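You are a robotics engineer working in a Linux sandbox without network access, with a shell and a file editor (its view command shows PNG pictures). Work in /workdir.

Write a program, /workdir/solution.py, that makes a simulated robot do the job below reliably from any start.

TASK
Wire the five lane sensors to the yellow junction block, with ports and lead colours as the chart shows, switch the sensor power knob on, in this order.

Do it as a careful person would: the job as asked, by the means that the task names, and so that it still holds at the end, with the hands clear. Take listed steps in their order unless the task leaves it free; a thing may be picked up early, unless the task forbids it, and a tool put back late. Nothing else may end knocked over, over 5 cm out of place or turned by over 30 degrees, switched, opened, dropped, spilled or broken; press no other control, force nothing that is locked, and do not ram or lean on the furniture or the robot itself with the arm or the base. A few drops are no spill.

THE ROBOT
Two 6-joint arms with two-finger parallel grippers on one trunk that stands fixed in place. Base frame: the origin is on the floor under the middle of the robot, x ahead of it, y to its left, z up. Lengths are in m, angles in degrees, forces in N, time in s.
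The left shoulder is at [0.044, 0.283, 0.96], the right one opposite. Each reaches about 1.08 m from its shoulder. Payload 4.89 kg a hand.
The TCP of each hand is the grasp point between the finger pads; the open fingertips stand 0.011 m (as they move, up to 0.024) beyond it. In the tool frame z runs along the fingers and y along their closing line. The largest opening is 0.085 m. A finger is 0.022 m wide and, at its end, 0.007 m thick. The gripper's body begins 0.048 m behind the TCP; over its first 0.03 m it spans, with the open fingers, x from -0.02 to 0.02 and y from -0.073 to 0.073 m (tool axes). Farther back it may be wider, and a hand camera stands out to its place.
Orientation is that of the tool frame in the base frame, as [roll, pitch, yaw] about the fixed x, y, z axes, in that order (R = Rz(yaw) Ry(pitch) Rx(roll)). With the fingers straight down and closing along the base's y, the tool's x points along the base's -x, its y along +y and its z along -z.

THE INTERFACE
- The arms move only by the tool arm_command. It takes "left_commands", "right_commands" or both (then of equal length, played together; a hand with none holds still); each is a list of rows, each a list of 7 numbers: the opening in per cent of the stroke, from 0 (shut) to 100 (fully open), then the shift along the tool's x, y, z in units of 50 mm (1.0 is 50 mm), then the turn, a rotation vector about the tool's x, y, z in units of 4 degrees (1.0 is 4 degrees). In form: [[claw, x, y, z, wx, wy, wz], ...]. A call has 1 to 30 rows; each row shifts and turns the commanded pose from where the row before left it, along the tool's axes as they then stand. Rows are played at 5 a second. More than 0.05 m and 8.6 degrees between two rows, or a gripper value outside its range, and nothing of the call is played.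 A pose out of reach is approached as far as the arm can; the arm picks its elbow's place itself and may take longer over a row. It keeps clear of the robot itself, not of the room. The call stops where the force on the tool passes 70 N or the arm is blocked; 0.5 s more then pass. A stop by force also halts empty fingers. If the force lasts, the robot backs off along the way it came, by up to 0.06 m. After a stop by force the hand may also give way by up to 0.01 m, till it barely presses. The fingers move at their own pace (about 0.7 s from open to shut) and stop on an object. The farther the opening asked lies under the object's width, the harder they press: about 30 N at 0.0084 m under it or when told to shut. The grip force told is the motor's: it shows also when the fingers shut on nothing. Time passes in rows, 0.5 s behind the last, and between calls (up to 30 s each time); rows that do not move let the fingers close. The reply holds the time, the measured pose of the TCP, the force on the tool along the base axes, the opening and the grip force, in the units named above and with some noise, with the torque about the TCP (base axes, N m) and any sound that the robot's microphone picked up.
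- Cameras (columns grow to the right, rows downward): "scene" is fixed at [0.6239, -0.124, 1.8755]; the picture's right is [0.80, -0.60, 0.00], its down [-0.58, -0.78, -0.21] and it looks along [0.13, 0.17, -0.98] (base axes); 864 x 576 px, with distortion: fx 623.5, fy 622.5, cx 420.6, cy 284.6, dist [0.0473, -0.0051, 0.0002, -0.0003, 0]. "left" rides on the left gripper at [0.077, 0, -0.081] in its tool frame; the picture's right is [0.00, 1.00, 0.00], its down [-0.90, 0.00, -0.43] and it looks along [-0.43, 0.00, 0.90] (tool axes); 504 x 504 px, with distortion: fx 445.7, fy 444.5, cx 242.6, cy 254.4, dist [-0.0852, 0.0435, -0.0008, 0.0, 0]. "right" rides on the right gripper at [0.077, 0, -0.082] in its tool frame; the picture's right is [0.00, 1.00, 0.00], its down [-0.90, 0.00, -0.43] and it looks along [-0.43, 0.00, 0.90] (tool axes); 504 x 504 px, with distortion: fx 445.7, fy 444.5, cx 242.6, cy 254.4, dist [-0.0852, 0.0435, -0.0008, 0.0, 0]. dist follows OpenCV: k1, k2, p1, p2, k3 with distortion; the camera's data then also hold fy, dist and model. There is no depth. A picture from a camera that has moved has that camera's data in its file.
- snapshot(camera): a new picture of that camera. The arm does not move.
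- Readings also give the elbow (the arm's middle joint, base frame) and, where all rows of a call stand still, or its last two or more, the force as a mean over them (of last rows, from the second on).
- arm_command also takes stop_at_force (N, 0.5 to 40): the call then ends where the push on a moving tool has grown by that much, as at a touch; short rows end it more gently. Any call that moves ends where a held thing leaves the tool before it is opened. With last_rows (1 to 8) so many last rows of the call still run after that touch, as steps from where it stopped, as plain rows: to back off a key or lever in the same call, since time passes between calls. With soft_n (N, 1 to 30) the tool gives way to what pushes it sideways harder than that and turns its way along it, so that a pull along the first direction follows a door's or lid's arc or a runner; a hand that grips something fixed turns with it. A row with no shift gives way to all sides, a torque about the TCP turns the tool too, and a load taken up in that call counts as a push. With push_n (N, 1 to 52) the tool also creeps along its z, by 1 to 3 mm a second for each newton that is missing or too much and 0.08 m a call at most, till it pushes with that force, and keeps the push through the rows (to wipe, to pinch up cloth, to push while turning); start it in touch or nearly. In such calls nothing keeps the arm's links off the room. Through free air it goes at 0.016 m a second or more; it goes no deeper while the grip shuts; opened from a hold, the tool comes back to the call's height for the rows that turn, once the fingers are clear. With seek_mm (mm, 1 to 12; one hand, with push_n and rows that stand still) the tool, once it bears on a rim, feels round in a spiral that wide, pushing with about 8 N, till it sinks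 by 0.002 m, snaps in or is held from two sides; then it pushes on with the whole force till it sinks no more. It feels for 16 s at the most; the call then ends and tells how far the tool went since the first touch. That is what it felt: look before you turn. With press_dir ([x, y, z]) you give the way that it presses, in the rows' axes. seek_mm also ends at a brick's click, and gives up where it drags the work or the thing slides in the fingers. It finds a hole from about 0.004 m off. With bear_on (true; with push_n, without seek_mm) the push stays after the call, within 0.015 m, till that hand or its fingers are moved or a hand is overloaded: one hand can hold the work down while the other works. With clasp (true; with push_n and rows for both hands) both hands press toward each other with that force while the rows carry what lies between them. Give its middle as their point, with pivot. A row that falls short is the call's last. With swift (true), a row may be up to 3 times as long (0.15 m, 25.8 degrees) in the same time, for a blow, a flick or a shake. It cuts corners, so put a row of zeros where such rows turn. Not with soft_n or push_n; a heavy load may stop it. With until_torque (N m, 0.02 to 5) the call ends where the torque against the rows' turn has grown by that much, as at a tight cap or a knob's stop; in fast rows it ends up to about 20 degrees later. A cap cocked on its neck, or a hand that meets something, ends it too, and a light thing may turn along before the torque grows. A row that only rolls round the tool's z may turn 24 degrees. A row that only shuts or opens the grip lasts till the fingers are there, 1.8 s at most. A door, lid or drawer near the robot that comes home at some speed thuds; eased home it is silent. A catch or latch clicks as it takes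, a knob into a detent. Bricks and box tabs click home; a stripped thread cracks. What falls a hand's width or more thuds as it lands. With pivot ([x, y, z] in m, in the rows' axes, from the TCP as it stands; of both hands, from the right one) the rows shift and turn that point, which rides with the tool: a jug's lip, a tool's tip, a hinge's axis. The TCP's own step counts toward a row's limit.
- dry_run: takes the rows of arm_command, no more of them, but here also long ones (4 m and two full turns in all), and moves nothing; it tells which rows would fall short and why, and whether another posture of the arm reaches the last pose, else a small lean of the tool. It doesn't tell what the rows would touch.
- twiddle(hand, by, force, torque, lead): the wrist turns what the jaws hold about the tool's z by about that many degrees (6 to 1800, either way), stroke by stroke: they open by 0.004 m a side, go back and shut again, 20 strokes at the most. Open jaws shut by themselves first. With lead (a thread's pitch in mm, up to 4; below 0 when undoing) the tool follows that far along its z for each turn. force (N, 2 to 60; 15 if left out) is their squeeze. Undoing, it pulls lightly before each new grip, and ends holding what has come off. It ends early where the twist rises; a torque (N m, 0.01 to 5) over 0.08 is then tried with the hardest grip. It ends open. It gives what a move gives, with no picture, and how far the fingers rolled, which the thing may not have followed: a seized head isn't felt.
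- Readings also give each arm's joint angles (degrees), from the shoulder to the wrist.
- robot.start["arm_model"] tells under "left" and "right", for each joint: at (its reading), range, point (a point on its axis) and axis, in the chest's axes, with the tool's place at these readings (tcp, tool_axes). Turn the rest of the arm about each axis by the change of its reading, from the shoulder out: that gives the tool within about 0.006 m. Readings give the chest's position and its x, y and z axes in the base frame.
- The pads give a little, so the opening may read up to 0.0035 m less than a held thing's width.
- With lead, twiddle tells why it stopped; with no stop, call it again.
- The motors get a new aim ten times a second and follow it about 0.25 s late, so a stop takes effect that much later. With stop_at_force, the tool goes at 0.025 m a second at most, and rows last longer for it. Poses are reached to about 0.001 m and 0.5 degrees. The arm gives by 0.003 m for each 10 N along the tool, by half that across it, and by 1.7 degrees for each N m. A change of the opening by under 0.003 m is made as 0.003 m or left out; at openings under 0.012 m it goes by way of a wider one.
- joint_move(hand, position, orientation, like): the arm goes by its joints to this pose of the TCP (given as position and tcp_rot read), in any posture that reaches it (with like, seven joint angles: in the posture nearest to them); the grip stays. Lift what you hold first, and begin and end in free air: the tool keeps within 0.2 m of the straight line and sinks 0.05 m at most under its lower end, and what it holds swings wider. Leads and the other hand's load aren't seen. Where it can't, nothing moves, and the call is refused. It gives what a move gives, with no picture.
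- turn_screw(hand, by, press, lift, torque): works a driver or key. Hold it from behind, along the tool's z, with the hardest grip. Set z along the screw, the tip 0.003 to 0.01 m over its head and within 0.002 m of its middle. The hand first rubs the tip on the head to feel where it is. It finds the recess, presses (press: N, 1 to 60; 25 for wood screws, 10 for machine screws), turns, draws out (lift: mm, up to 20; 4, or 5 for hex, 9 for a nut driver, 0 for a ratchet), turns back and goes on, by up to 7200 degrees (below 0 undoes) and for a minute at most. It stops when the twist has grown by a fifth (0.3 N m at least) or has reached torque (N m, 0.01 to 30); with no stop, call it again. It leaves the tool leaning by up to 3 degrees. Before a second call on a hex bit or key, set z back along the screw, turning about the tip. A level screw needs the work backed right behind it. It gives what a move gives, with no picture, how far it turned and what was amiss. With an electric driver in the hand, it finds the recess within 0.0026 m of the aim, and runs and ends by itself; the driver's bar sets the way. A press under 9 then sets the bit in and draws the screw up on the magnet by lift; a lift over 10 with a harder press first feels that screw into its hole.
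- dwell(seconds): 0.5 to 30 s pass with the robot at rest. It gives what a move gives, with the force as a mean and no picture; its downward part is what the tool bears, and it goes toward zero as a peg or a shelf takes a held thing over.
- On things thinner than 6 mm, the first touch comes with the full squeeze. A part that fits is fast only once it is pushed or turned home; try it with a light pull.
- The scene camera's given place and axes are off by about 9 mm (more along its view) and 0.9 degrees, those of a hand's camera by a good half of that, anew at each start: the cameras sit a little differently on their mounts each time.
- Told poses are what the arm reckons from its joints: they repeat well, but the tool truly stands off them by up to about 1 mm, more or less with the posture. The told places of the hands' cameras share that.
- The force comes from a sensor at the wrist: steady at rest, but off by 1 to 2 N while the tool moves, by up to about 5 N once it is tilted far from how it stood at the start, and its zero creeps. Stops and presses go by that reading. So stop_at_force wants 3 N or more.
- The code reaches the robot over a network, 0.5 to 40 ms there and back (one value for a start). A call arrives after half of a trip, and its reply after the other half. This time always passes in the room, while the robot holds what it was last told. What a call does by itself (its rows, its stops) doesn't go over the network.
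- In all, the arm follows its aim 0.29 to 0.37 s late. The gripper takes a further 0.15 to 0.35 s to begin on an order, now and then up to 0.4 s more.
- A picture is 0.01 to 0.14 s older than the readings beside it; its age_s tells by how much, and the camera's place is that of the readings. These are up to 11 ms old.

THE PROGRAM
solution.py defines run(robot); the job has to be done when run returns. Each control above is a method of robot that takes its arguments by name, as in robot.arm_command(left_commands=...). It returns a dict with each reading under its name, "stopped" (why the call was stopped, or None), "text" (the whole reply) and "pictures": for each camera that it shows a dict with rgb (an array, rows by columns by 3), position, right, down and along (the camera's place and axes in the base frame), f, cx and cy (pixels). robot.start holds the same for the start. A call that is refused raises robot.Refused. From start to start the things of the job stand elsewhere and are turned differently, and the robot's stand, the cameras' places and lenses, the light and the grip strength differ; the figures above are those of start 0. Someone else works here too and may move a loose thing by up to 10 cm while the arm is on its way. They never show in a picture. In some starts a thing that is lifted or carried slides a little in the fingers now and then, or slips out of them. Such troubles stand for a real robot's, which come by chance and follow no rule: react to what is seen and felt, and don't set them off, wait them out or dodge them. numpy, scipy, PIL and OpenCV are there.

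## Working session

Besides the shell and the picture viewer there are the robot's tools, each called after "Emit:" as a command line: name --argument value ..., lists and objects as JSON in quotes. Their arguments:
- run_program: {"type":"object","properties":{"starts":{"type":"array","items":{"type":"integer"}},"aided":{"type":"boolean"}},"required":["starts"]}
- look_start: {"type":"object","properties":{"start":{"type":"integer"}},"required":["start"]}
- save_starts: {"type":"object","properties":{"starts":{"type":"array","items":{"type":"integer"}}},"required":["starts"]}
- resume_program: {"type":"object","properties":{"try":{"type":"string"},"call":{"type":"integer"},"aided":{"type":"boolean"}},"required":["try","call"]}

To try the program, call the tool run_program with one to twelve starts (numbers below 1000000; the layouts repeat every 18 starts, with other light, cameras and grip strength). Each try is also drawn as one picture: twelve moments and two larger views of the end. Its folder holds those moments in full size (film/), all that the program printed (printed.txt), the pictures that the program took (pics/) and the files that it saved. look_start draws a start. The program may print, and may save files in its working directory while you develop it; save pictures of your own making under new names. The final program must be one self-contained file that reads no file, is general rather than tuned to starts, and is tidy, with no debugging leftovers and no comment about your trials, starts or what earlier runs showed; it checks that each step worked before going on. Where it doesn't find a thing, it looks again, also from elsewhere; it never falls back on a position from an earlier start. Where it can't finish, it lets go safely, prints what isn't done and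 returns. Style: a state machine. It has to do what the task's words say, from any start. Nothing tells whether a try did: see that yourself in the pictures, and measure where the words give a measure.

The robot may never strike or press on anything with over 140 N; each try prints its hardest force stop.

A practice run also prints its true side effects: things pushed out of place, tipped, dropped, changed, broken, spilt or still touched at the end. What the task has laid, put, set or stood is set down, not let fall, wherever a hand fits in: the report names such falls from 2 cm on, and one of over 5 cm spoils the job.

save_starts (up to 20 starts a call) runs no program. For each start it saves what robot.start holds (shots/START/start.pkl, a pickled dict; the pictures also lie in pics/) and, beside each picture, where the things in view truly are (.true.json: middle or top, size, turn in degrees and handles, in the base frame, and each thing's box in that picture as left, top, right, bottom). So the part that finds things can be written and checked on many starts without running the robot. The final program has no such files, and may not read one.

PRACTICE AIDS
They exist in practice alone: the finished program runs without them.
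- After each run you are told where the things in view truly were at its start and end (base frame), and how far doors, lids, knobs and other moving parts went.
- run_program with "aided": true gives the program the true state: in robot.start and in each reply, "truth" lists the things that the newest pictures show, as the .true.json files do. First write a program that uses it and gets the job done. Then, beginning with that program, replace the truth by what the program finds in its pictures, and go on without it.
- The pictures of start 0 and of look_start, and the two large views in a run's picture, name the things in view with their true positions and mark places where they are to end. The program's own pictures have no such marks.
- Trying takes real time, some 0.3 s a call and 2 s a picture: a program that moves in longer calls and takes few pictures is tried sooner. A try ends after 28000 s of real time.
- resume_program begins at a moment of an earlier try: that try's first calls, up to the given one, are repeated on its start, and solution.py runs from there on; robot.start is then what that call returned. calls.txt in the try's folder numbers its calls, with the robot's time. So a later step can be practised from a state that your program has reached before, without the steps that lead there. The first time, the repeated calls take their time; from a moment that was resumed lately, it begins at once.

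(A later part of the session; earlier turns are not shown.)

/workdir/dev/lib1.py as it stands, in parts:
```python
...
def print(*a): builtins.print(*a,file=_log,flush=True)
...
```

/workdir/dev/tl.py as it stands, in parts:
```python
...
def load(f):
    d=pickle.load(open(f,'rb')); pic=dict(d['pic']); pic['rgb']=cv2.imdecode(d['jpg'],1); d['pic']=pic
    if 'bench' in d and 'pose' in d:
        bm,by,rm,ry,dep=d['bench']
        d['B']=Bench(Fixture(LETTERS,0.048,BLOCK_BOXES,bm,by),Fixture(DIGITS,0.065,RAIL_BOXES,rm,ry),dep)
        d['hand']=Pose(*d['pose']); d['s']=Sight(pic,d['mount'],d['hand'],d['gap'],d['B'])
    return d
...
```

Emit:
run_program --starts '[112,113,114,115,116,117,127,125,122,128,131,132]'

```text
start 112: the program ran to its end; ended at 673 s after 314 calls; force stops 0; side effects: none; picture: runs/019_start112/film.png
truly, at the start (base frame, m): yellow lead middle [0.603, 0.247, 0.743]; yellow plug middle [0.609, 0.59, 0.747], turned 5.0 degrees; yellow plug middle [0.597, -0.095, 0.747], turned 4.0 degrees; red lead middle [0.633, 0.167, 0.743]; red plug middle [0.654, 0.521, 0.747], turned 0.0 degrees; red plug middle [0.613, -0.187, 0.747], turned -1.0 degrees; blue lead middle [0.696, 0.228, 0.743]; blue plug middle [0.711, 0.57, 0.747], turned 10.0 degrees; blue plug middle [0.683, -0.114, 0.747], turned 1.0 degrees; green lead middle [0.807, 0.108, 0.743]; green plug middle [0.801, 0.462, 0.747], turned 2.0 degrees; green plug middle [0.813, -0.246, 0.747], turned -179.0 degrees; grey lead middle [0.785, 0.255, 0.744]; grey plug middle [0.761, 0.595, 0.747], turned 5.0 degrees; grey plug middle [0.851, -0.076, 0.747], turned -155.0 degrees; sensor power knob middle [0.918, 0.025, 0.829], turned to 0.0 degrees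 (shut 0.0, open 90.0)
truly, at the end (base frame, m): yellow lead middle [0.745, 0.213, 0.76]; yellow plug middle [0.853, 0.45, 0.78], turned -68.0 degrees; yellow plug middle [0.853, -0.047, 0.78], turned 67.0 degrees; red lead middle [0.712, 0.301, 0.754]; red plug middle [0.853, 0.515, 0.78], turned -72.0 degrees; red plug middle [0.853, 0.049, 0.78], turned 95.0 degrees; blue lead middle [0.741, 0.142, 0.76]; blue plug middle [0.853, 0.32, 0.78], turned -37.0 degrees; blue plug middle [0.853, -0.095, 0.78], turned -91.0 degrees; green lead middle [0.789, 0.135, 0.753]; green plug middle [0.853, 0.255, 0.78], turned -50.0 degrees; green plug middle [0.853, 0.097, 0.78], turned -90.0 degrees; grey lead middle [0.725, 0.258, 0.755]; grey plug middle [0.853, 0.385, 0.78], turned 68.0 degrees; grey plug middle [0.853, 0.145, 0.78], turned -90.0 degrees; sensor power knob middle [0.918, 0.025, 0.829], turned to 90.0 degrees (shut 0.0, open 90.0)
truly, parts that move: sensor power knob turns from 0 (shut) to 90 (open) degrees: 0 at the start, 0 to 90 on the way, 90 at the end
All five sensors are wired and the power is on.

start 113: the program ran to its end; ended at 688 s after 310 calls; force stops 0; side effects: none; picture: runs/019_start113/film.png
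truly, at the start (base frame, m): yellow lead middle [0.615, -0.084, 0.745]; yellow plug middle [0.614, 0.258, 0.747], turned -8.0 degrees; yellow plug middle [0.615, -0.426, 0.747], turned 177.0 degrees; red lead middle [0.699, 0.136, 0.743]; red plug middle [0.675, 0.49, 0.747], turned 7.0 degrees; red plug middle [0.724, -0.217, 0.747], turned 7.0 degrees; blue lead middle [0.615, 0.0, 0.743]; blue plug middle [0.648, 0.336, 0.747], turned -6.0 degrees; blue plug middle [0.654, -0.338, 0.747], turned 17.0 degrees; green lead middle [0.802, -0.056, 0.743]; green plug middle [0.742, 0.294, 0.747], turned 180.0 degrees; green plug middle [0.869, -0.403, 0.747], turned -170.0 degrees; grey lead middle [0.822, 0.11, 0.743]; grey plug middle [0.796, 0.452, 0.747], turned 177.0 degrees; grey plug middle [0.862, -0.229, 0.747], turned 178.0 degrees; sensor power knob middle [0.918, -0.125, 0.829], turned to 0.0 degrees (shut 0.0, open 90.0)
truly, at the end (base frame, m): yellow lead middle [0.728, 0.052, 0.762]; yellow plug middle [0.853, 0.3, 0.78], turned 100.0 degrees; yellow plug middle [0.853, -0.197, 0.78], turned -89.0 degrees; red lead middle [0.72, 0.135, 0.752]; red plug middle [0.853, 0.365, 0.78], turned -87.0 degrees; red plug middle [0.853, -0.101, 0.78], turned -139.0 degrees; blue lead middle [0.707, -0.031, 0.756]; blue plug middle [0.853, 0.17, 0.78], turned -49.0 degrees; blue plug middle [0.853, -0.245, 0.78], turned -92.0 degrees; green lead middle [0.692, -0.01, 0.753]; green plug middle [0.853, 0.105, 0.78], turned -69.0 degrees; green plug middle [0.853, -0.053, 0.78], turned -94.0 degrees; grey lead middle [0.704, 0.054, 0.753]; grey plug middle [0.853, 0.235, 0.78], turned 57.0 degrees; grey plug middle [0.853, -0.005, 0.78], turned 88.0 degrees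; sensor power knob middle [0.918, -0.125, 0.829], turned to 90.0 degrees (shut 0.0, open 90.0)
truly, parts that move: sensor power knob turns from 0 (shut) to 90 (open) degrees: 0 at the start, 0 to 90 on the way, 90 at the end
All five sensors are wired and the power is on.

start 114: the program ran to its end; ended at 656 s after 315 calls; force stops 0; side effects: none; picture: runs/019_start114/film.png
truly, at the start (base frame, m): yellow lead middle [0.731, 0.003, 0.743]; yellow plug middle [0.763, 0.342, 0.747], turned -13.0 degrees; yellow plug middle [0.733, -0.34, 0.747], turned 10.0 degrees; red lead middle [0.616, 0.003, 0.743]; red plug middle [0.605, 0.357, 0.747], turned 5.0 degrees; red plug middle [0.628, -0.352, 0.747], turned 4.0 degrees; blue lead middle [0.706, 0.112, 0.743]; blue plug middle [0.714, 0.454, 0.747], turned 7.0 degrees; blue plug middle [0.701, -0.231, 0.747], turned 4.0 degrees; green lead middle [0.829, 0.129, 0.743]; green plug middle [0.838, 0.484, 0.747], turned 171.0 degrees; green plug middle [0.823, -0.225, 0.747], turned 167.0 degrees; grey lead middle [0.784, 0.152, 0.743]; grey plug middle [0.782, 0.494, 0.747], turned 176.0 degrees; grey plug middle [0.787, -0.191, 0.747], turned 177.0 degrees; sensor power knob middle [0.918, -0.075, 0.829], turned to 0.0 degrees (shut 0.0, open 90.0)
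truly, at the end (base frame, m): yellow lead middle [0.73, 0.101, 0.758]; yellow plug middle [0.853, 0.35, 0.78], turned -70.0 degrees; yellow plug middle [0.853, -0.147, 0.78], turned -66.0 degrees; red lead middle [0.707, 0.181, 0.756]; red plug middle [0.853, 0.415, 0.78], turned 1.0 degrees; red plug middle [0.853, -0.051, 0.78], turned -94.0 degrees; blue lead middle [0.708, 0.02, 0.755]; blue plug middle [0.853, 0.22, 0.78], turned -69.0 degrees; blue plug middle [0.853, -0.195, 0.78], turned -93.0 degrees; green lead middle [0.761, 0.119, 0.752]; green plug middle [0.853, 0.155, 0.78], turned 10.0 degrees; green plug middle [0.853, -0.003, 0.78], turned 57.0 degrees; grey lead middle [0.774, 0.15, 0.75]; grey plug middle [0.853, 0.285, 0.78], turned 89.0 degrees; grey plug middle [0.853, 0.045, 0.78], turned 87.0 degrees; sensor power knob middle [0.918, -0.075, 0.829], turned to 90.0 degrees (shut 0.0, open 90.0)
truly, parts that move: sensor power knob turns from 0 (shut) to 90 (open) degrees: 0 at the start, 0 to 90 on the way, 90 at the end
All five sensors are wired and the power is on.

start 115: the program ran to its end; ended at 624 s after 298 calls; force stops 0; side effects: none; picture: runs/019_start115/film.png
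truly, at the start (base frame, m): yellow lead middle [0.651, -0.063, 0.743]; yellow plug middle [0.64, 0.279, 0.747], turned 51.0 degrees; yellow plug middle [0.676, -0.404, 0.747], turned 5.0 degrees; red lead middle [0.756, 0.115, 0.744]; red plug middle [0.705, 0.466, 0.747], turned 16.0 degrees; red plug middle [0.832, -0.229, 0.748], turned -137.0 degrees; blue lead middle [0.708, 0.032, 0.743]; blue plug middle [0.708, 0.371, 0.747], turned 76.0 degrees; blue plug middle [0.762, -0.303, 0.747], turned 35.0 degrees; green lead middle [0.816, 0.008, 0.743]; green plug middle [0.816, 0.363, 0.747], turned 170.0 degrees; green plug middle [0.818, -0.346, 0.747], turned 171.0 degrees; grey lead middle [0.779, -0.028, 0.743]; grey plug middle [0.779, 0.314, 0.747], turned 174.0 degrees; grey plug middle [0.785, -0.37, 0.747], turned 168.0 degrees; sensor power knob middle [0.918, -0.125, 0.829], turned to 0.0 degrees (shut 0.0, open 90.0)
truly, at the end (base frame, m): yellow lead middle [0.726, 0.049, 0.759]; yellow plug middle [0.853, 0.3, 0.78], turned -67.0 degrees; yellow plug middle [0.853, -0.197, 0.78], turned -100.0 degrees; red lead middle [0.748, 0.126, 0.758]; red plug middle [0.853, 0.365, 0.78], turned -90.0 degrees; red plug middle [0.853, -0.101, 0.78], turned 91.0 degrees; blue lead middle [0.732, 0.012, 0.755]; blue plug middle [0.853, 0.17, 0.78], turned -91.0 degrees; blue plug middle [0.853, -0.245, 0.78], turned -85.0 degrees; green lead middle [0.736, 0.087, 0.755]; green plug middle [0.853, 0.105, 0.78], turned -70.0 degrees; green plug middle [0.853, -0.053, 0.78], turned -90.0 degrees; grey lead middle [0.746, 0.037, 0.754]; grey plug middle [0.853, 0.235, 0.78], turned 89.0 degrees; grey plug middle [0.853, -0.005, 0.78], turned -104.0 degrees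; sensor power knob middle [0.918, -0.125, 0.829], turned to 90.0 degrees (shut 0.0, open 90.0)
truly, parts that move: sensor power knob turns from 0 (shut) to 90 (open) degrees: 0 at the start, 0 to 90 on the way, 90 at the end
All five sensors are wired and the power is on.

start 116: the program ran to its end; ended at 696 s after 328 calls; force stops 0; side effects: none; picture: runs/019_start116/film.png
truly, at the start (base frame, m): yellow lead middle [0.611, 0.015, 0.743]; yellow plug middle [0.625, 0.357, 0.747], turned 3.0 degrees; yellow plug middle [0.597, -0.328, 0.747], turned 2.0 degrees; red lead middle [0.72, -0.079, 0.743]; red plug middle [0.67, 0.261, 0.748], turned 3.0 degrees; red plug middle [0.774, -0.422, 0.748], turned 3.0 degrees; blue lead middle [0.804, 0.095, 0.743]; blue plug middle [0.801, 0.429, 0.748], turned 65.0 degrees; blue plug middle [0.816, -0.243, 0.748], turned 27.0 degrees; green lead middle [0.715, -0.014, 0.743]; green plug middle [0.748, 0.338, 0.747], turned 166.0 degrees; green plug middle [0.681, -0.367, 0.747], turned 120.0 degrees; grey lead middle [0.79, -0.012, 0.744]; grey plug middle [0.82, 0.328, 0.748], turned 172.0 degrees; grey plug middle [0.787, -0.355, 0.748], turned 2.0 degrees; sensor power knob middle [0.918, -0.175, 0.829], turned to 0.0 degrees (shut 0.0, open 90.0)
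truly, at the end (base frame, m): yellow lead middle [0.732, 0.001, 0.759]; yellow plug middle [0.852, 0.25, 0.78], turned 88.0 degrees; yellow plug middle [0.853, -0.247, 0.78], turned 89.0 degrees; red lead middle [0.711, 0.07, 0.756]; red plug middle [0.853, 0.315, 0.78], turned -36.0 degrees; red plug middle [0.853, -0.151, 0.78], turned -84.0 degrees; blue lead middle [0.742, -0.046, 0.753]; blue plug middle [0.853, 0.12, 0.78], turned 26.0 degrees; blue plug middle [0.853, -0.295, 0.78], turned -90.0 degrees; green lead middle [0.689, 0.009, 0.753]; green plug middle [0.853, 0.055, 0.78], turned -76.0 degrees; green plug middle [0.853, -0.103, 0.78], turned -115.0 degrees; grey lead middle [0.718, 0.056, 0.754]; grey plug middle [0.853, 0.185, 0.78], turned -84.0 degrees; grey plug middle [0.853, -0.055, 0.78], turned -90.0 degrees; sensor power knob middle [0.918, -0.175, 0.829], turned to 90.0 degrees (shut 0.0, open 90.0)
truly, parts that move: sensor power knob turns from 0 (shut) to 90 (open) degrees: 0 at the start, 0 to 90 on the way, 90 at the end
All five sensors are wired and the power is on.

start 117: the program ran to its end; ended at 625 s after 302 calls; force stops 0; side effects: none; picture: runs/019_start117/film.png
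truly, at the start (base frame, m): yellow lead middle [0.725, -0.122, 0.744]; yellow plug middle [0.711, 0.214, 0.748], turned 10.0 degrees; yellow plug middle [0.674, -0.459, 0.747], turned 162.0 degrees; red lead middle [0.611, -0.004, 0.743]; red plug middle [0.618, 0.351, 0.747], turned 2.0 degrees; red plug middle [0.604, -0.358, 0.747], turned 1.0 degrees; blue lead middle [0.677, 0.034, 0.743]; blue plug middle [0.66, 0.376, 0.747], turned 13.0 degrees; blue plug middle [0.699, -0.307, 0.752], turned 112.0 degrees; green lead middle [0.798, -0.081, 0.744]; green plug middle [0.748, 0.255, 0.747], turned -9.0 degrees; green plug middle [0.847, -0.423, 0.747], turned -172.0 degrees; grey lead middle [0.807, -0.018, 0.743]; grey plug middle [0.812, 0.31, 0.747], turned 43.0 degrees; grey plug middle [0.801, -0.336, 0.747], turned -156.0 degrees; sensor power knob middle [0.918, -0.175, 0.829], turned to 0.0 degrees (shut 0.0, open 90.0)
truly, at the end (base frame, m): yellow lead middle [0.758, -0.029, 0.753]; yellow plug middle [0.853, 0.249, 0.78], turned -76.0 degrees; yellow plug middle [0.853, -0.247, 0.78], turned 89.0 degrees; red lead middle [0.715, 0.061, 0.754]; red plug middle [0.853, 0.315, 0.78], turned -83.0 degrees; red plug middle [0.853, -0.151, 0.779], turned 102.0 degrees; blue lead middle [0.72, -0.053, 0.752]; blue plug middle [0.853, 0.12, 0.78], turned 88.0 degrees; blue plug middle [0.853, -0.295, 0.78], turned 78.0 degrees; green lead middle [0.785, -0.063, 0.755]; green plug middle [0.853, 0.055, 0.78], turned -88.0 degrees; green plug middle [0.853, -0.103, 0.78], turned -90.0 degrees; grey lead middle [0.734, -0.012, 0.754]; grey plug middle [0.853, 0.185, 0.78], turned 87.0 degrees; grey plug middle [0.853, -0.055, 0.78], turned -125.0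 degrees; sensor power knob middle [0.918, -0.175, 0.829], turned to 90.0 degrees (shut 0.0, open 90.0)
truly, parts that move: sensor power knob turns from 0 (shut) to 90 (open) degrees: 0 at the start, 0 to 90 on the way, 90 at the end
All five sensors are wired and the power is on.

start 127: the program ran to its end; ended at 725 s after 335 calls; force stops 0; side effects: none; picture: runs/019_start127/film.png
truly, at the start (base frame, m): yellow lead middle [0.678, 0.239, 0.744]; yellow plug middle [0.711, 0.578, 0.747], turned -2.0 degrees; yellow plug middle [0.629, -0.098, 0.747], turned 174.0 degrees; red lead middle [0.664, 0.03, 0.745]; red plug middle [0.653, 0.36, 0.747], turned -16.0 degrees; red plug middle [0.731, -0.306, 0.747], turned 177.0 degrees; blue lead middle [0.67, 0.112, 0.746]; blue plug middle [0.687, 0.445, 0.747], turned 19.0 degrees; blue plug middle [0.631, -0.227, 0.747], turned 176.0 degrees; green lead middle [0.738, 0.049, 0.743]; green plug middle [0.807, 0.395, 0.747], turned 160.0 degrees; green plug middle [0.68, -0.296, 0.747], turned 178.0 degrees; grey lead middle [0.845, 0.222, 0.743]; grey plug middle [0.862, 0.56, 0.747], turned -14.0 degrees; grey plug middle [0.843, -0.119, 0.747], turned 177.0 degrees; sensor power knob middle [0.918, -0.025, 0.829], turned to 0.0 degrees (shut 0.0, open 90.0)
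truly, at the end (base frame, m): yellow lead middle [0.727, 0.151, 0.758]; yellow plug middle [0.853, 0.4, 0.78], turned -90.0 degrees; yellow plug middle [0.853, -0.096, 0.78], turned -104.0 degrees; red lead middle [0.719, 0.215, 0.756]; red plug middle [0.853, 0.465, 0.78], turned 78.0 degrees; red plug middle [0.853, -0.001, 0.78], turned -78.0 degrees; blue lead middle [0.748, 0.074, 0.762]; blue plug middle [0.853, 0.27, 0.78], turned -94.0 degrees; blue plug middle [0.853, -0.145, 0.78], turned -90.0 degrees; green lead middle [0.75, 0.061, 0.752]; green plug middle [0.853, 0.205, 0.779], turned 68.0 degrees; green plug middle [0.853, 0.047, 0.78], turned -91.0 degrees; grey lead middle [0.717, 0.219, 0.752]; grey plug middle [0.853, 0.335, 0.78], turned -78.0 degrees; grey plug middle [0.853, 0.095, 0.78], turned -91.0 degrees; sensor power knob middle [0.918, -0.025, 0.829], turned to 90.0 degrees (shut 0.0, open 90.0)
truly, parts that move: sensor power knob turns from 0 (shut) to 90 (open) degrees: 0 at the start, 0 to 90 on the way, 90 at the end
All five sensors are wired and the power is on.

start 125: the program ran to its end; ended at 717 s after 330 calls; force stops 0; side effects: none; picture: runs/019_start125/film.png
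truly, at the start (base frame, m): yellow lead middle [0.744, 0.003, 0.744]; yellow plug middle [0.831, 0.325, 0.747], turned -33.0 degrees; yellow plug middle [0.701, -0.333, 0.747], turned 16.0 degrees; red lead middle [0.641, 0.055, 0.743]; red plug middle [0.646, 0.41, 0.747], turned 3.0 degrees; red plug middle [0.637, -0.299, 0.747], turned 2.0 degrees; blue lead middle [0.822, 0.222, 0.743]; blue plug middle [0.808, 0.564, 0.747], turned -178.0 degrees; blue plug middle [0.842, -0.119, 0.747], turned 5.0 degrees; green lead middle [0.793, 0.145, 0.743]; green plug middle [0.748, 0.493, 0.747], turned -178.0 degrees; green plug middle [0.841, -0.204, 0.747], turned -178.0 degrees; grey lead middle [0.787, 0.134, 0.744]; grey plug middle [0.798, 0.476, 0.747], turned -2.0 degrees; grey plug middle [0.779, -0.208, 0.747], turned 176.0 degrees; sensor power knob middle [0.918, -0.075, 0.829], turned to 0.0 degrees (shut 0.0, open 90.0)
truly, at the end (base frame, m): yellow lead middle [0.739, 0.096, 0.753]; yellow plug middle [0.853, 0.349, 0.78], turned 91.0 degrees; yellow plug middle [0.853, -0.147, 0.78], turned 46.0 degrees; red lead middle [0.712, 0.176, 0.754]; red plug middle [0.853, 0.415, 0.78], turned -83.0 degrees; red plug middle [0.853, -0.051, 0.78], turned 96.0 degrees; blue lead middle [0.769, 0.066, 0.755]; blue plug middle [0.853, 0.22, 0.78], turned 91.0 degrees; blue plug middle [0.853, -0.195, 0.78], turned 88.0 degrees; green lead middle [0.746, 0.071, 0.758]; green plug middle [0.853, 0.155, 0.78], turned 87.0 degrees; green plug middle [0.853, -0.003, 0.78], turned 90.0 degrees; grey lead middle [0.719, 0.109, 0.751]; grey plug middle [0.853, 0.285, 0.78], turned -86.0 degrees; grey plug middle [0.853, 0.045, 0.78], turned -95.0 degrees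; sensor power knob middle [0.918, -0.075, 0.829], turned to 90.0 degrees (shut 0.0, open 90.0)
truly, parts that move: sensor power knob turns from 0 (shut) to 90 (open) degrees: 0 at the start, 0 to 90 on the way, 90 at the end
All five sensors are wired and the power is on.

start 122: the program ran to its end; ended at 681 s after 325 calls; force stops 0; side effects: none; picture: runs/019_start122/film.png
truly, at the start (base frame, m): yellow lead middle [0.614, 0.046, 0.743]; yellow plug middle [0.604, 0.388, 0.747], turned 7.0 degrees; yellow plug middle [0.623, -0.296, 0.747], turned 6.0 degrees; red lead middle [0.786, 0.252, 0.743]; red plug middle [0.756, 0.605, 0.748], turned 169.0 degrees; red plug middle [0.841, -0.097, 0.748], turned 13.0 degrees; blue lead middle [0.661, 0.16, 0.743]; blue plug middle [0.679, 0.502, 0.747], turned 9.0 degrees; blue plug middle [0.645, -0.182, 0.747], turned 0.0 degrees; green lead middle [0.763, 0.038, 0.743]; green plug middle [0.844, 0.371, 0.748], turned -50.0 degrees; green plug middle [0.736, -0.314, 0.748], turned 30.0 degrees; grey lead middle [0.815, 0.151, 0.743]; grey plug middle [0.811, 0.493, 0.748], turned 158.0 degrees; grey plug middle [0.801, -0.192, 0.748], turned 22.0 degrees; sensor power knob middle [0.918, -0.025, 0.829], turned to 0.0 degrees (shut 0.0, open 90.0)
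truly, at the end (base frame, m): yellow lead middle [0.727, 0.149, 0.76]; yellow plug middle [0.853, 0.4, 0.78], turned -69.0 degrees; yellow plug middle [0.853, -0.097, 0.78], turned -88.0 degrees; red lead middle [0.742, 0.216, 0.752]; red plug middle [0.853, 0.465, 0.78], turned -76.0 degrees; red plug middle [0.853, -0.001, 0.78], turned 70.0 degrees; blue lead middle [0.721, 0.103, 0.754]; blue plug middle [0.853, 0.27, 0.78], turned 0.0 degrees; blue plug middle [0.853, -0.145, 0.78], turned 72.0 degrees; green lead middle [0.764, 0.174, 0.753]; green plug middle [0.853, 0.205, 0.779], turned 20.0 degrees; green plug middle [0.853, 0.047, 0.78], turned -90.0 degrees; grey lead middle [0.698, 0.164, 0.754]; grey plug middle [0.853, 0.335, 0.779], turned -74.0 degrees; grey plug middle [0.853, 0.095, 0.78], turned -92.0 degrees; sensor power knob middle [0.918, -0.025, 0.829], turned to 90.0 degrees (shut 0.0, open 90.0)
truly, parts that move: sensor power knob turns from 0 (shut) to 90 (open) degrees: 0 at the start, 0 to 90 on the way, 90 at the end
All five sensors are wired and the power is on.

start 128: the program ran to its end; ended at 635 s after 292 calls; force stops 0; side effects: none; picture: runs/019_start128/film.png
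truly, at the start (base frame, m): yellow lead middle [0.664, 0.226, 0.743]; yellow plug middle [0.698, 0.567, 0.747], turned 2.0 degrees; yellow plug middle [0.63, -0.115, 0.747], turned 0.0 degrees; red lead middle [0.76, 0.073, 0.744]; red plug middle [0.669, 0.407, 0.748], turned -153.0 degrees; red plug middle [0.797, -0.263, 0.747], turned -20.0 degrees; blue lead middle [0.673, 0.134, 0.743]; blue plug middle [0.71, 0.473, 0.747], turned 177.0 degrees; blue plug middle [0.638, -0.206, 0.747], turned -2.0 degrees; green lead middle [0.81, 0.112, 0.743]; green plug middle [0.745, 0.459, 0.747], turned 125.0 degrees; green plug middle [0.865, -0.237, 0.747], turned 95.0 degrees; grey lead middle [0.751, 0.082, 0.744]; grey plug middle [0.792, 0.421, 0.747], turned 174.0 degrees; grey plug middle [0.754, -0.259, 0.747], turned 6.0 degrees; sensor power knob middle [0.918, -0.025, 0.829], turned to 0.0 degrees (shut 0.0, open 90.0)
truly, at the end (base frame, m): yellow lead middle [0.729, 0.147, 0.756]; yellow plug middle [0.853, 0.4, 0.78], turned -88.0 degrees; yellow plug middle [0.853, -0.097, 0.78], turned -92.0 degrees; red lead middle [0.741, 0.188, 0.758]; red plug middle [0.853, 0.465, 0.78], turned -90.0 degrees; red plug middle [0.853, -0.001, 0.78], turned -91.0 degrees; blue lead middle [0.707, 0.074, 0.753]; blue plug middle [0.853, 0.27, 0.78], turned 108.0 degrees; blue plug middle [0.853, -0.145, 0.78], turned 97.0 degrees; green lead middle [0.787, 0.117, 0.757]; green plug middle [0.853, 0.205, 0.78], turned 88.0 degrees; green plug middle [0.853, 0.047, 0.78], turned -90.0 degrees; grey lead middle [0.722, 0.133, 0.753]; grey plug middle [0.853, 0.335, 0.78], turned -89.0 degrees; grey plug middle [0.853, 0.095, 0.78], turned -91.0 degrees; sensor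 power knob middle [0.918, -0.025, 0.829], turned to 90.0 degrees (shut 0.0, open 90.0)
truly, parts that move: sensor power knob turns from 0 (shut) to 90 (open) degrees: 0 at the start, 0 to 90 on the way, 90 at the end
All five sensors are wired and the power is on.

start 131: the program ran to its end; ended at 642 s after 306 calls; force stops 0; side effects: none; picture: runs/019_start131/film.png
truly, at the start (base frame, m): yellow lead middle [0.615, -0.084, 0.745]; yellow plug middle [0.614, 0.258, 0.747], turned -8.0 degrees; yellow plug middle [0.615, -0.426, 0.747], turned 177.0 degrees; red lead middle [0.699, 0.136, 0.743]; red plug middle [0.675, 0.49, 0.747], turned 7.0 degrees; red plug middle [0.724, -0.217, 0.747], turned 7.0 degrees; blue lead middle [0.615, 0.0, 0.743]; blue plug middle [0.648, 0.336, 0.747], turned -6.0 degrees; blue plug middle [0.654, -0.338, 0.747], turned 17.0 degrees; green lead middle [0.802, -0.056, 0.743]; green plug middle [0.742, 0.294, 0.747], turned 180.0 degrees; green plug middle [0.869, -0.403, 0.747], turned -170.0 degrees; grey lead middle [0.822, 0.11, 0.743]; grey plug middle [0.796, 0.452, 0.747], turned 177.0 degrees; grey plug middle [0.862, -0.229, 0.747], turned 178.0 degrees; sensor power knob middle [0.918, -0.125, 0.829], turned to 0.0 degrees (shut 0.0, open 90.0)
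truly, at the end (base frame, m): yellow lead middle [0.727, 0.053, 0.763]; yellow plug middle [0.853, 0.3, 0.78], turned 100.0 degrees; yellow plug middle [0.853, -0.197, 0.78], turned -90.0 degrees; red lead middle [0.72, 0.144, 0.752]; red plug middle [0.853, 0.365, 0.78], turned -78.0 degrees; red plug middle [0.853, -0.101, 0.78], turned -52.0 degrees; blue lead middle [0.708, -0.027, 0.756]; blue plug middle [0.853, 0.17, 0.78], turned -84.0 degrees; blue plug middle [0.853, -0.245, 0.78], turned -88.0 degrees; green lead middle [0.688, 0.015, 0.753]; green plug middle [0.853, 0.105, 0.78], turned 71.0 degrees; green plug middle [0.853, -0.053, 0.78], turned -90.0 degrees; grey lead middle [0.701, 0.056, 0.753]; grey plug middle [0.853, 0.235, 0.78], turned -62.0 degrees; grey plug middle [0.853, -0.005, 0.78], turned 88.0 degrees; sensor power knob middle [0.918, -0.125, 0.829], turned to 90.0 degrees (shut 0.0, open 90.0)
truly, parts that move: sensor power knob turns from 0 (shut) to 90 (open) degrees: 0 at the start, 0 to 90 on the way, 90 at the end
All five sensors are wired and the power is on.

start 132: the program ran to its end; ended at 633 s after 302 calls; force stops 0; side effects: none; picture: runs/019_start132/film.png
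truly, at the start (base frame, m): yellow lead middle [0.731, 0.003, 0.743]; yellow plug middle [0.763, 0.342, 0.747], turned -13.0 degrees; yellow plug middle [0.733, -0.34, 0.747], turned 10.0 degrees; red lead middle [0.616, 0.003, 0.743]; red plug middle [0.605, 0.357, 0.747], turned 5.0 degrees; red plug middle [0.628, -0.352, 0.747], turned 4.0 degrees; blue lead middle [0.706, 0.112, 0.743]; blue plug middle [0.714, 0.454, 0.747], turned 7.0 degrees; blue plug middle [0.701, -0.231, 0.747], turned 4.0 degrees; green lead middle [0.829, 0.129, 0.743]; green plug middle [0.838, 0.484, 0.747], turned 171.0 degrees; green plug middle [0.823, -0.225, 0.747], turned 167.0 degrees; grey lead middle [0.784, 0.152, 0.743]; grey plug middle [0.782, 0.494, 0.747], turned 176.0 degrees; grey plug middle [0.787, -0.191, 0.747], turned 177.0 degrees; sensor power knob middle [0.918, -0.075, 0.829], turned to 0.0 degrees (shut 0.0, open 90.0)
truly, at the end (base frame, m): yellow lead middle [0.731, 0.101, 0.754]; yellow plug middle [0.853, 0.35, 0.78], turned 49.0 degrees; yellow plug middle [0.853, -0.147, 0.78], turned -79.0 degrees; red lead middle [0.708, 0.185, 0.756]; red plug middle [0.853, 0.415, 0.78], turned -84.0 degrees; red plug middle [0.853, -0.051, 0.78], turned -90.0 degrees; blue lead middle [0.708, 0.023, 0.753]; blue plug middle [0.853, 0.22, 0.78], turned -66.0 degrees; blue plug middle [0.853, -0.195, 0.78], turned -59.0 degrees; green lead middle [0.689, 0.114, 0.752]; green plug middle [0.853, 0.155, 0.78], turned 43.0 degrees; green plug middle [0.853, -0.003, 0.78], turned 91.0 degrees; grey lead middle [0.758, 0.128, 0.752]; grey plug middle [0.853, 0.285, 0.78], turned 90.0 degrees; grey plug middle [0.853, 0.045, 0.78], turned 79.0 degrees; sensor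 power knob middle [0.918, -0.075, 0.829], turned to 90.0 degrees (shut 0.0, open 90.0)
truly, parts that move: sensor power knob turns from 0 (shut) to 90 (open) degrees: 0 at the start, 0 to 90 on the way, 90 at the end
All five sensors are wired and the power is on.
```

```bash
cd /workdir && python dev/seq.py 019; cat > dev/t27.py <<'E'
import glob,pickle
for r in sorted(glob.glob('runs/0*')):
    F=sorted(glob.glob(r+'/p*_survey_*.pkl')+glob.glob(r+'/p*_search_*.pkl'))
    for f in F:
        d=pickle.load(open(f,'rb'))
        low=[(t['name'],t['centre']) for t in (d.get('truth') or []) if 'plug' in t['name'] and t['centre'][2]<0.73 or 'lead' in t['name'] and t['centre'][2]<0.735]
        if low: print(f,low); break
E
python dev/t27.py; grep -l "GIVE_UP" runs/*/log.txt
```

```text
019_start112 673 END cpu 36 |  A:.DRAW(g32.0) 5:pci A:p!g!d 4:pci 3:pci B:pci 2:pci C:pci 1:pci E:pci F:pci A:pci VERIFY K K
019_start113 688 END cpu 34 |  A:.DRAW(g31.9) 5:pcis A:pci B:pci 4:pci C:pci E:pci 3:pci F:pci 2:pci 1:pcis VERIFY K K
019_start114 656 END cpu 28 |  5:pci A:pci B:pci 4:pci 3:pci E:pci F:pci 2:pci 1:pc!g 1:pci C:pc!g C:pci VERIFY K K
019_start115 624 END cpu 31 |  A:pci 5:p!g!dci B:pci C:.DRAW(g32.0) C:pci 4:pci E:pci 3:pci F:pci 2:pci 1:pci VERIFY K K
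019_start116 696 END cpu 34 |  5:pci 4:pci 3:pci C:.DRAW(g32.0) A:pc!g A:pci B:pc!g B:pci E:pci F:pci 2:pci 1:pci C:pcir VERIFY K K
019_start117 625 END cpu 30 |  5:pci A:pci B:pci C:pci E:pci 4:pci 3:pci 2:pci 1:pci F:.DRAW(g23.7) F:pci VERIFY K K
019_start122 681 END cpu 31 |  C:.DRAW(g32.0) A:pci 5:.DRAW(g32.0) 5:pci B:pci 4:pci C:pci 3:pci 2:pci E:.DRAW!g(g32.0) E:pci F:pci 1:pci VERIFY K K
019_start125 717 END cpu 42 |  B:.DRAW(g31.9)!g F:.DRAW(g31.9) 5:pci B:.DRAW(g31.9) 4:pci A:pcisr C:pci B:pci 2:p!gci 3:pci 1:pcis F:pci E:pci VERIFY K K
019_start127 725 END cpu 47 |  A:.DRAW(g31.9) 3:.DRAW(g31.9) 5:pci A:pc!g A:pci B:pci 4:pci E:pci F:pcis 3:pci 2:pcir 1:pci C:pci VERIFY K K
019_start128 635 END cpu 39 |  5:pci A:pci B:pci 4:pcis C:pci 3:pci E:pci F:pci 2:pci 1:pci VERIFY K K
019_start131 642 END cpu 44 |  A:.DRAW(g31.9) 5:pci A:pci B:pci 4:pci C:pci E:pci 3:pci F:pci 2:pci 1:pci VERIFY K K
019_start132 633 END cpu 31 |  5:pci A:pci B:pci 4:pci E:.DRAW!g(g32.0) 3:pci E:pci F:pci 2:pci 1:pci C:pci VERIFY K K
runs/011_start24/p043_survey_left.pkl [('red lead', [0.607, -0.078, 0.635]), ('red plug', [0.546, -0.117, 0.326])]
runs/013_start26/p080_survey_left.pkl [('yellow lead', [0.641, -0.115, 0.692]), ('yellow plug', [0.541, -0.085, 0.44])]
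runs/007_start12/log.txt
runs/009_start17/log.txt
runs/009_start2/log.txt
runs/009_start4/log.txt
runs/009_start5/log.txt
runs/009_start8/log.txt
runs/011_start24/log.txt
runs/011_start32/log.txt
runs/012_start23/log.txt
runs/013_start23/log.txt
runs/013_start26/log.txt
runs/014_start37/log.txt
```

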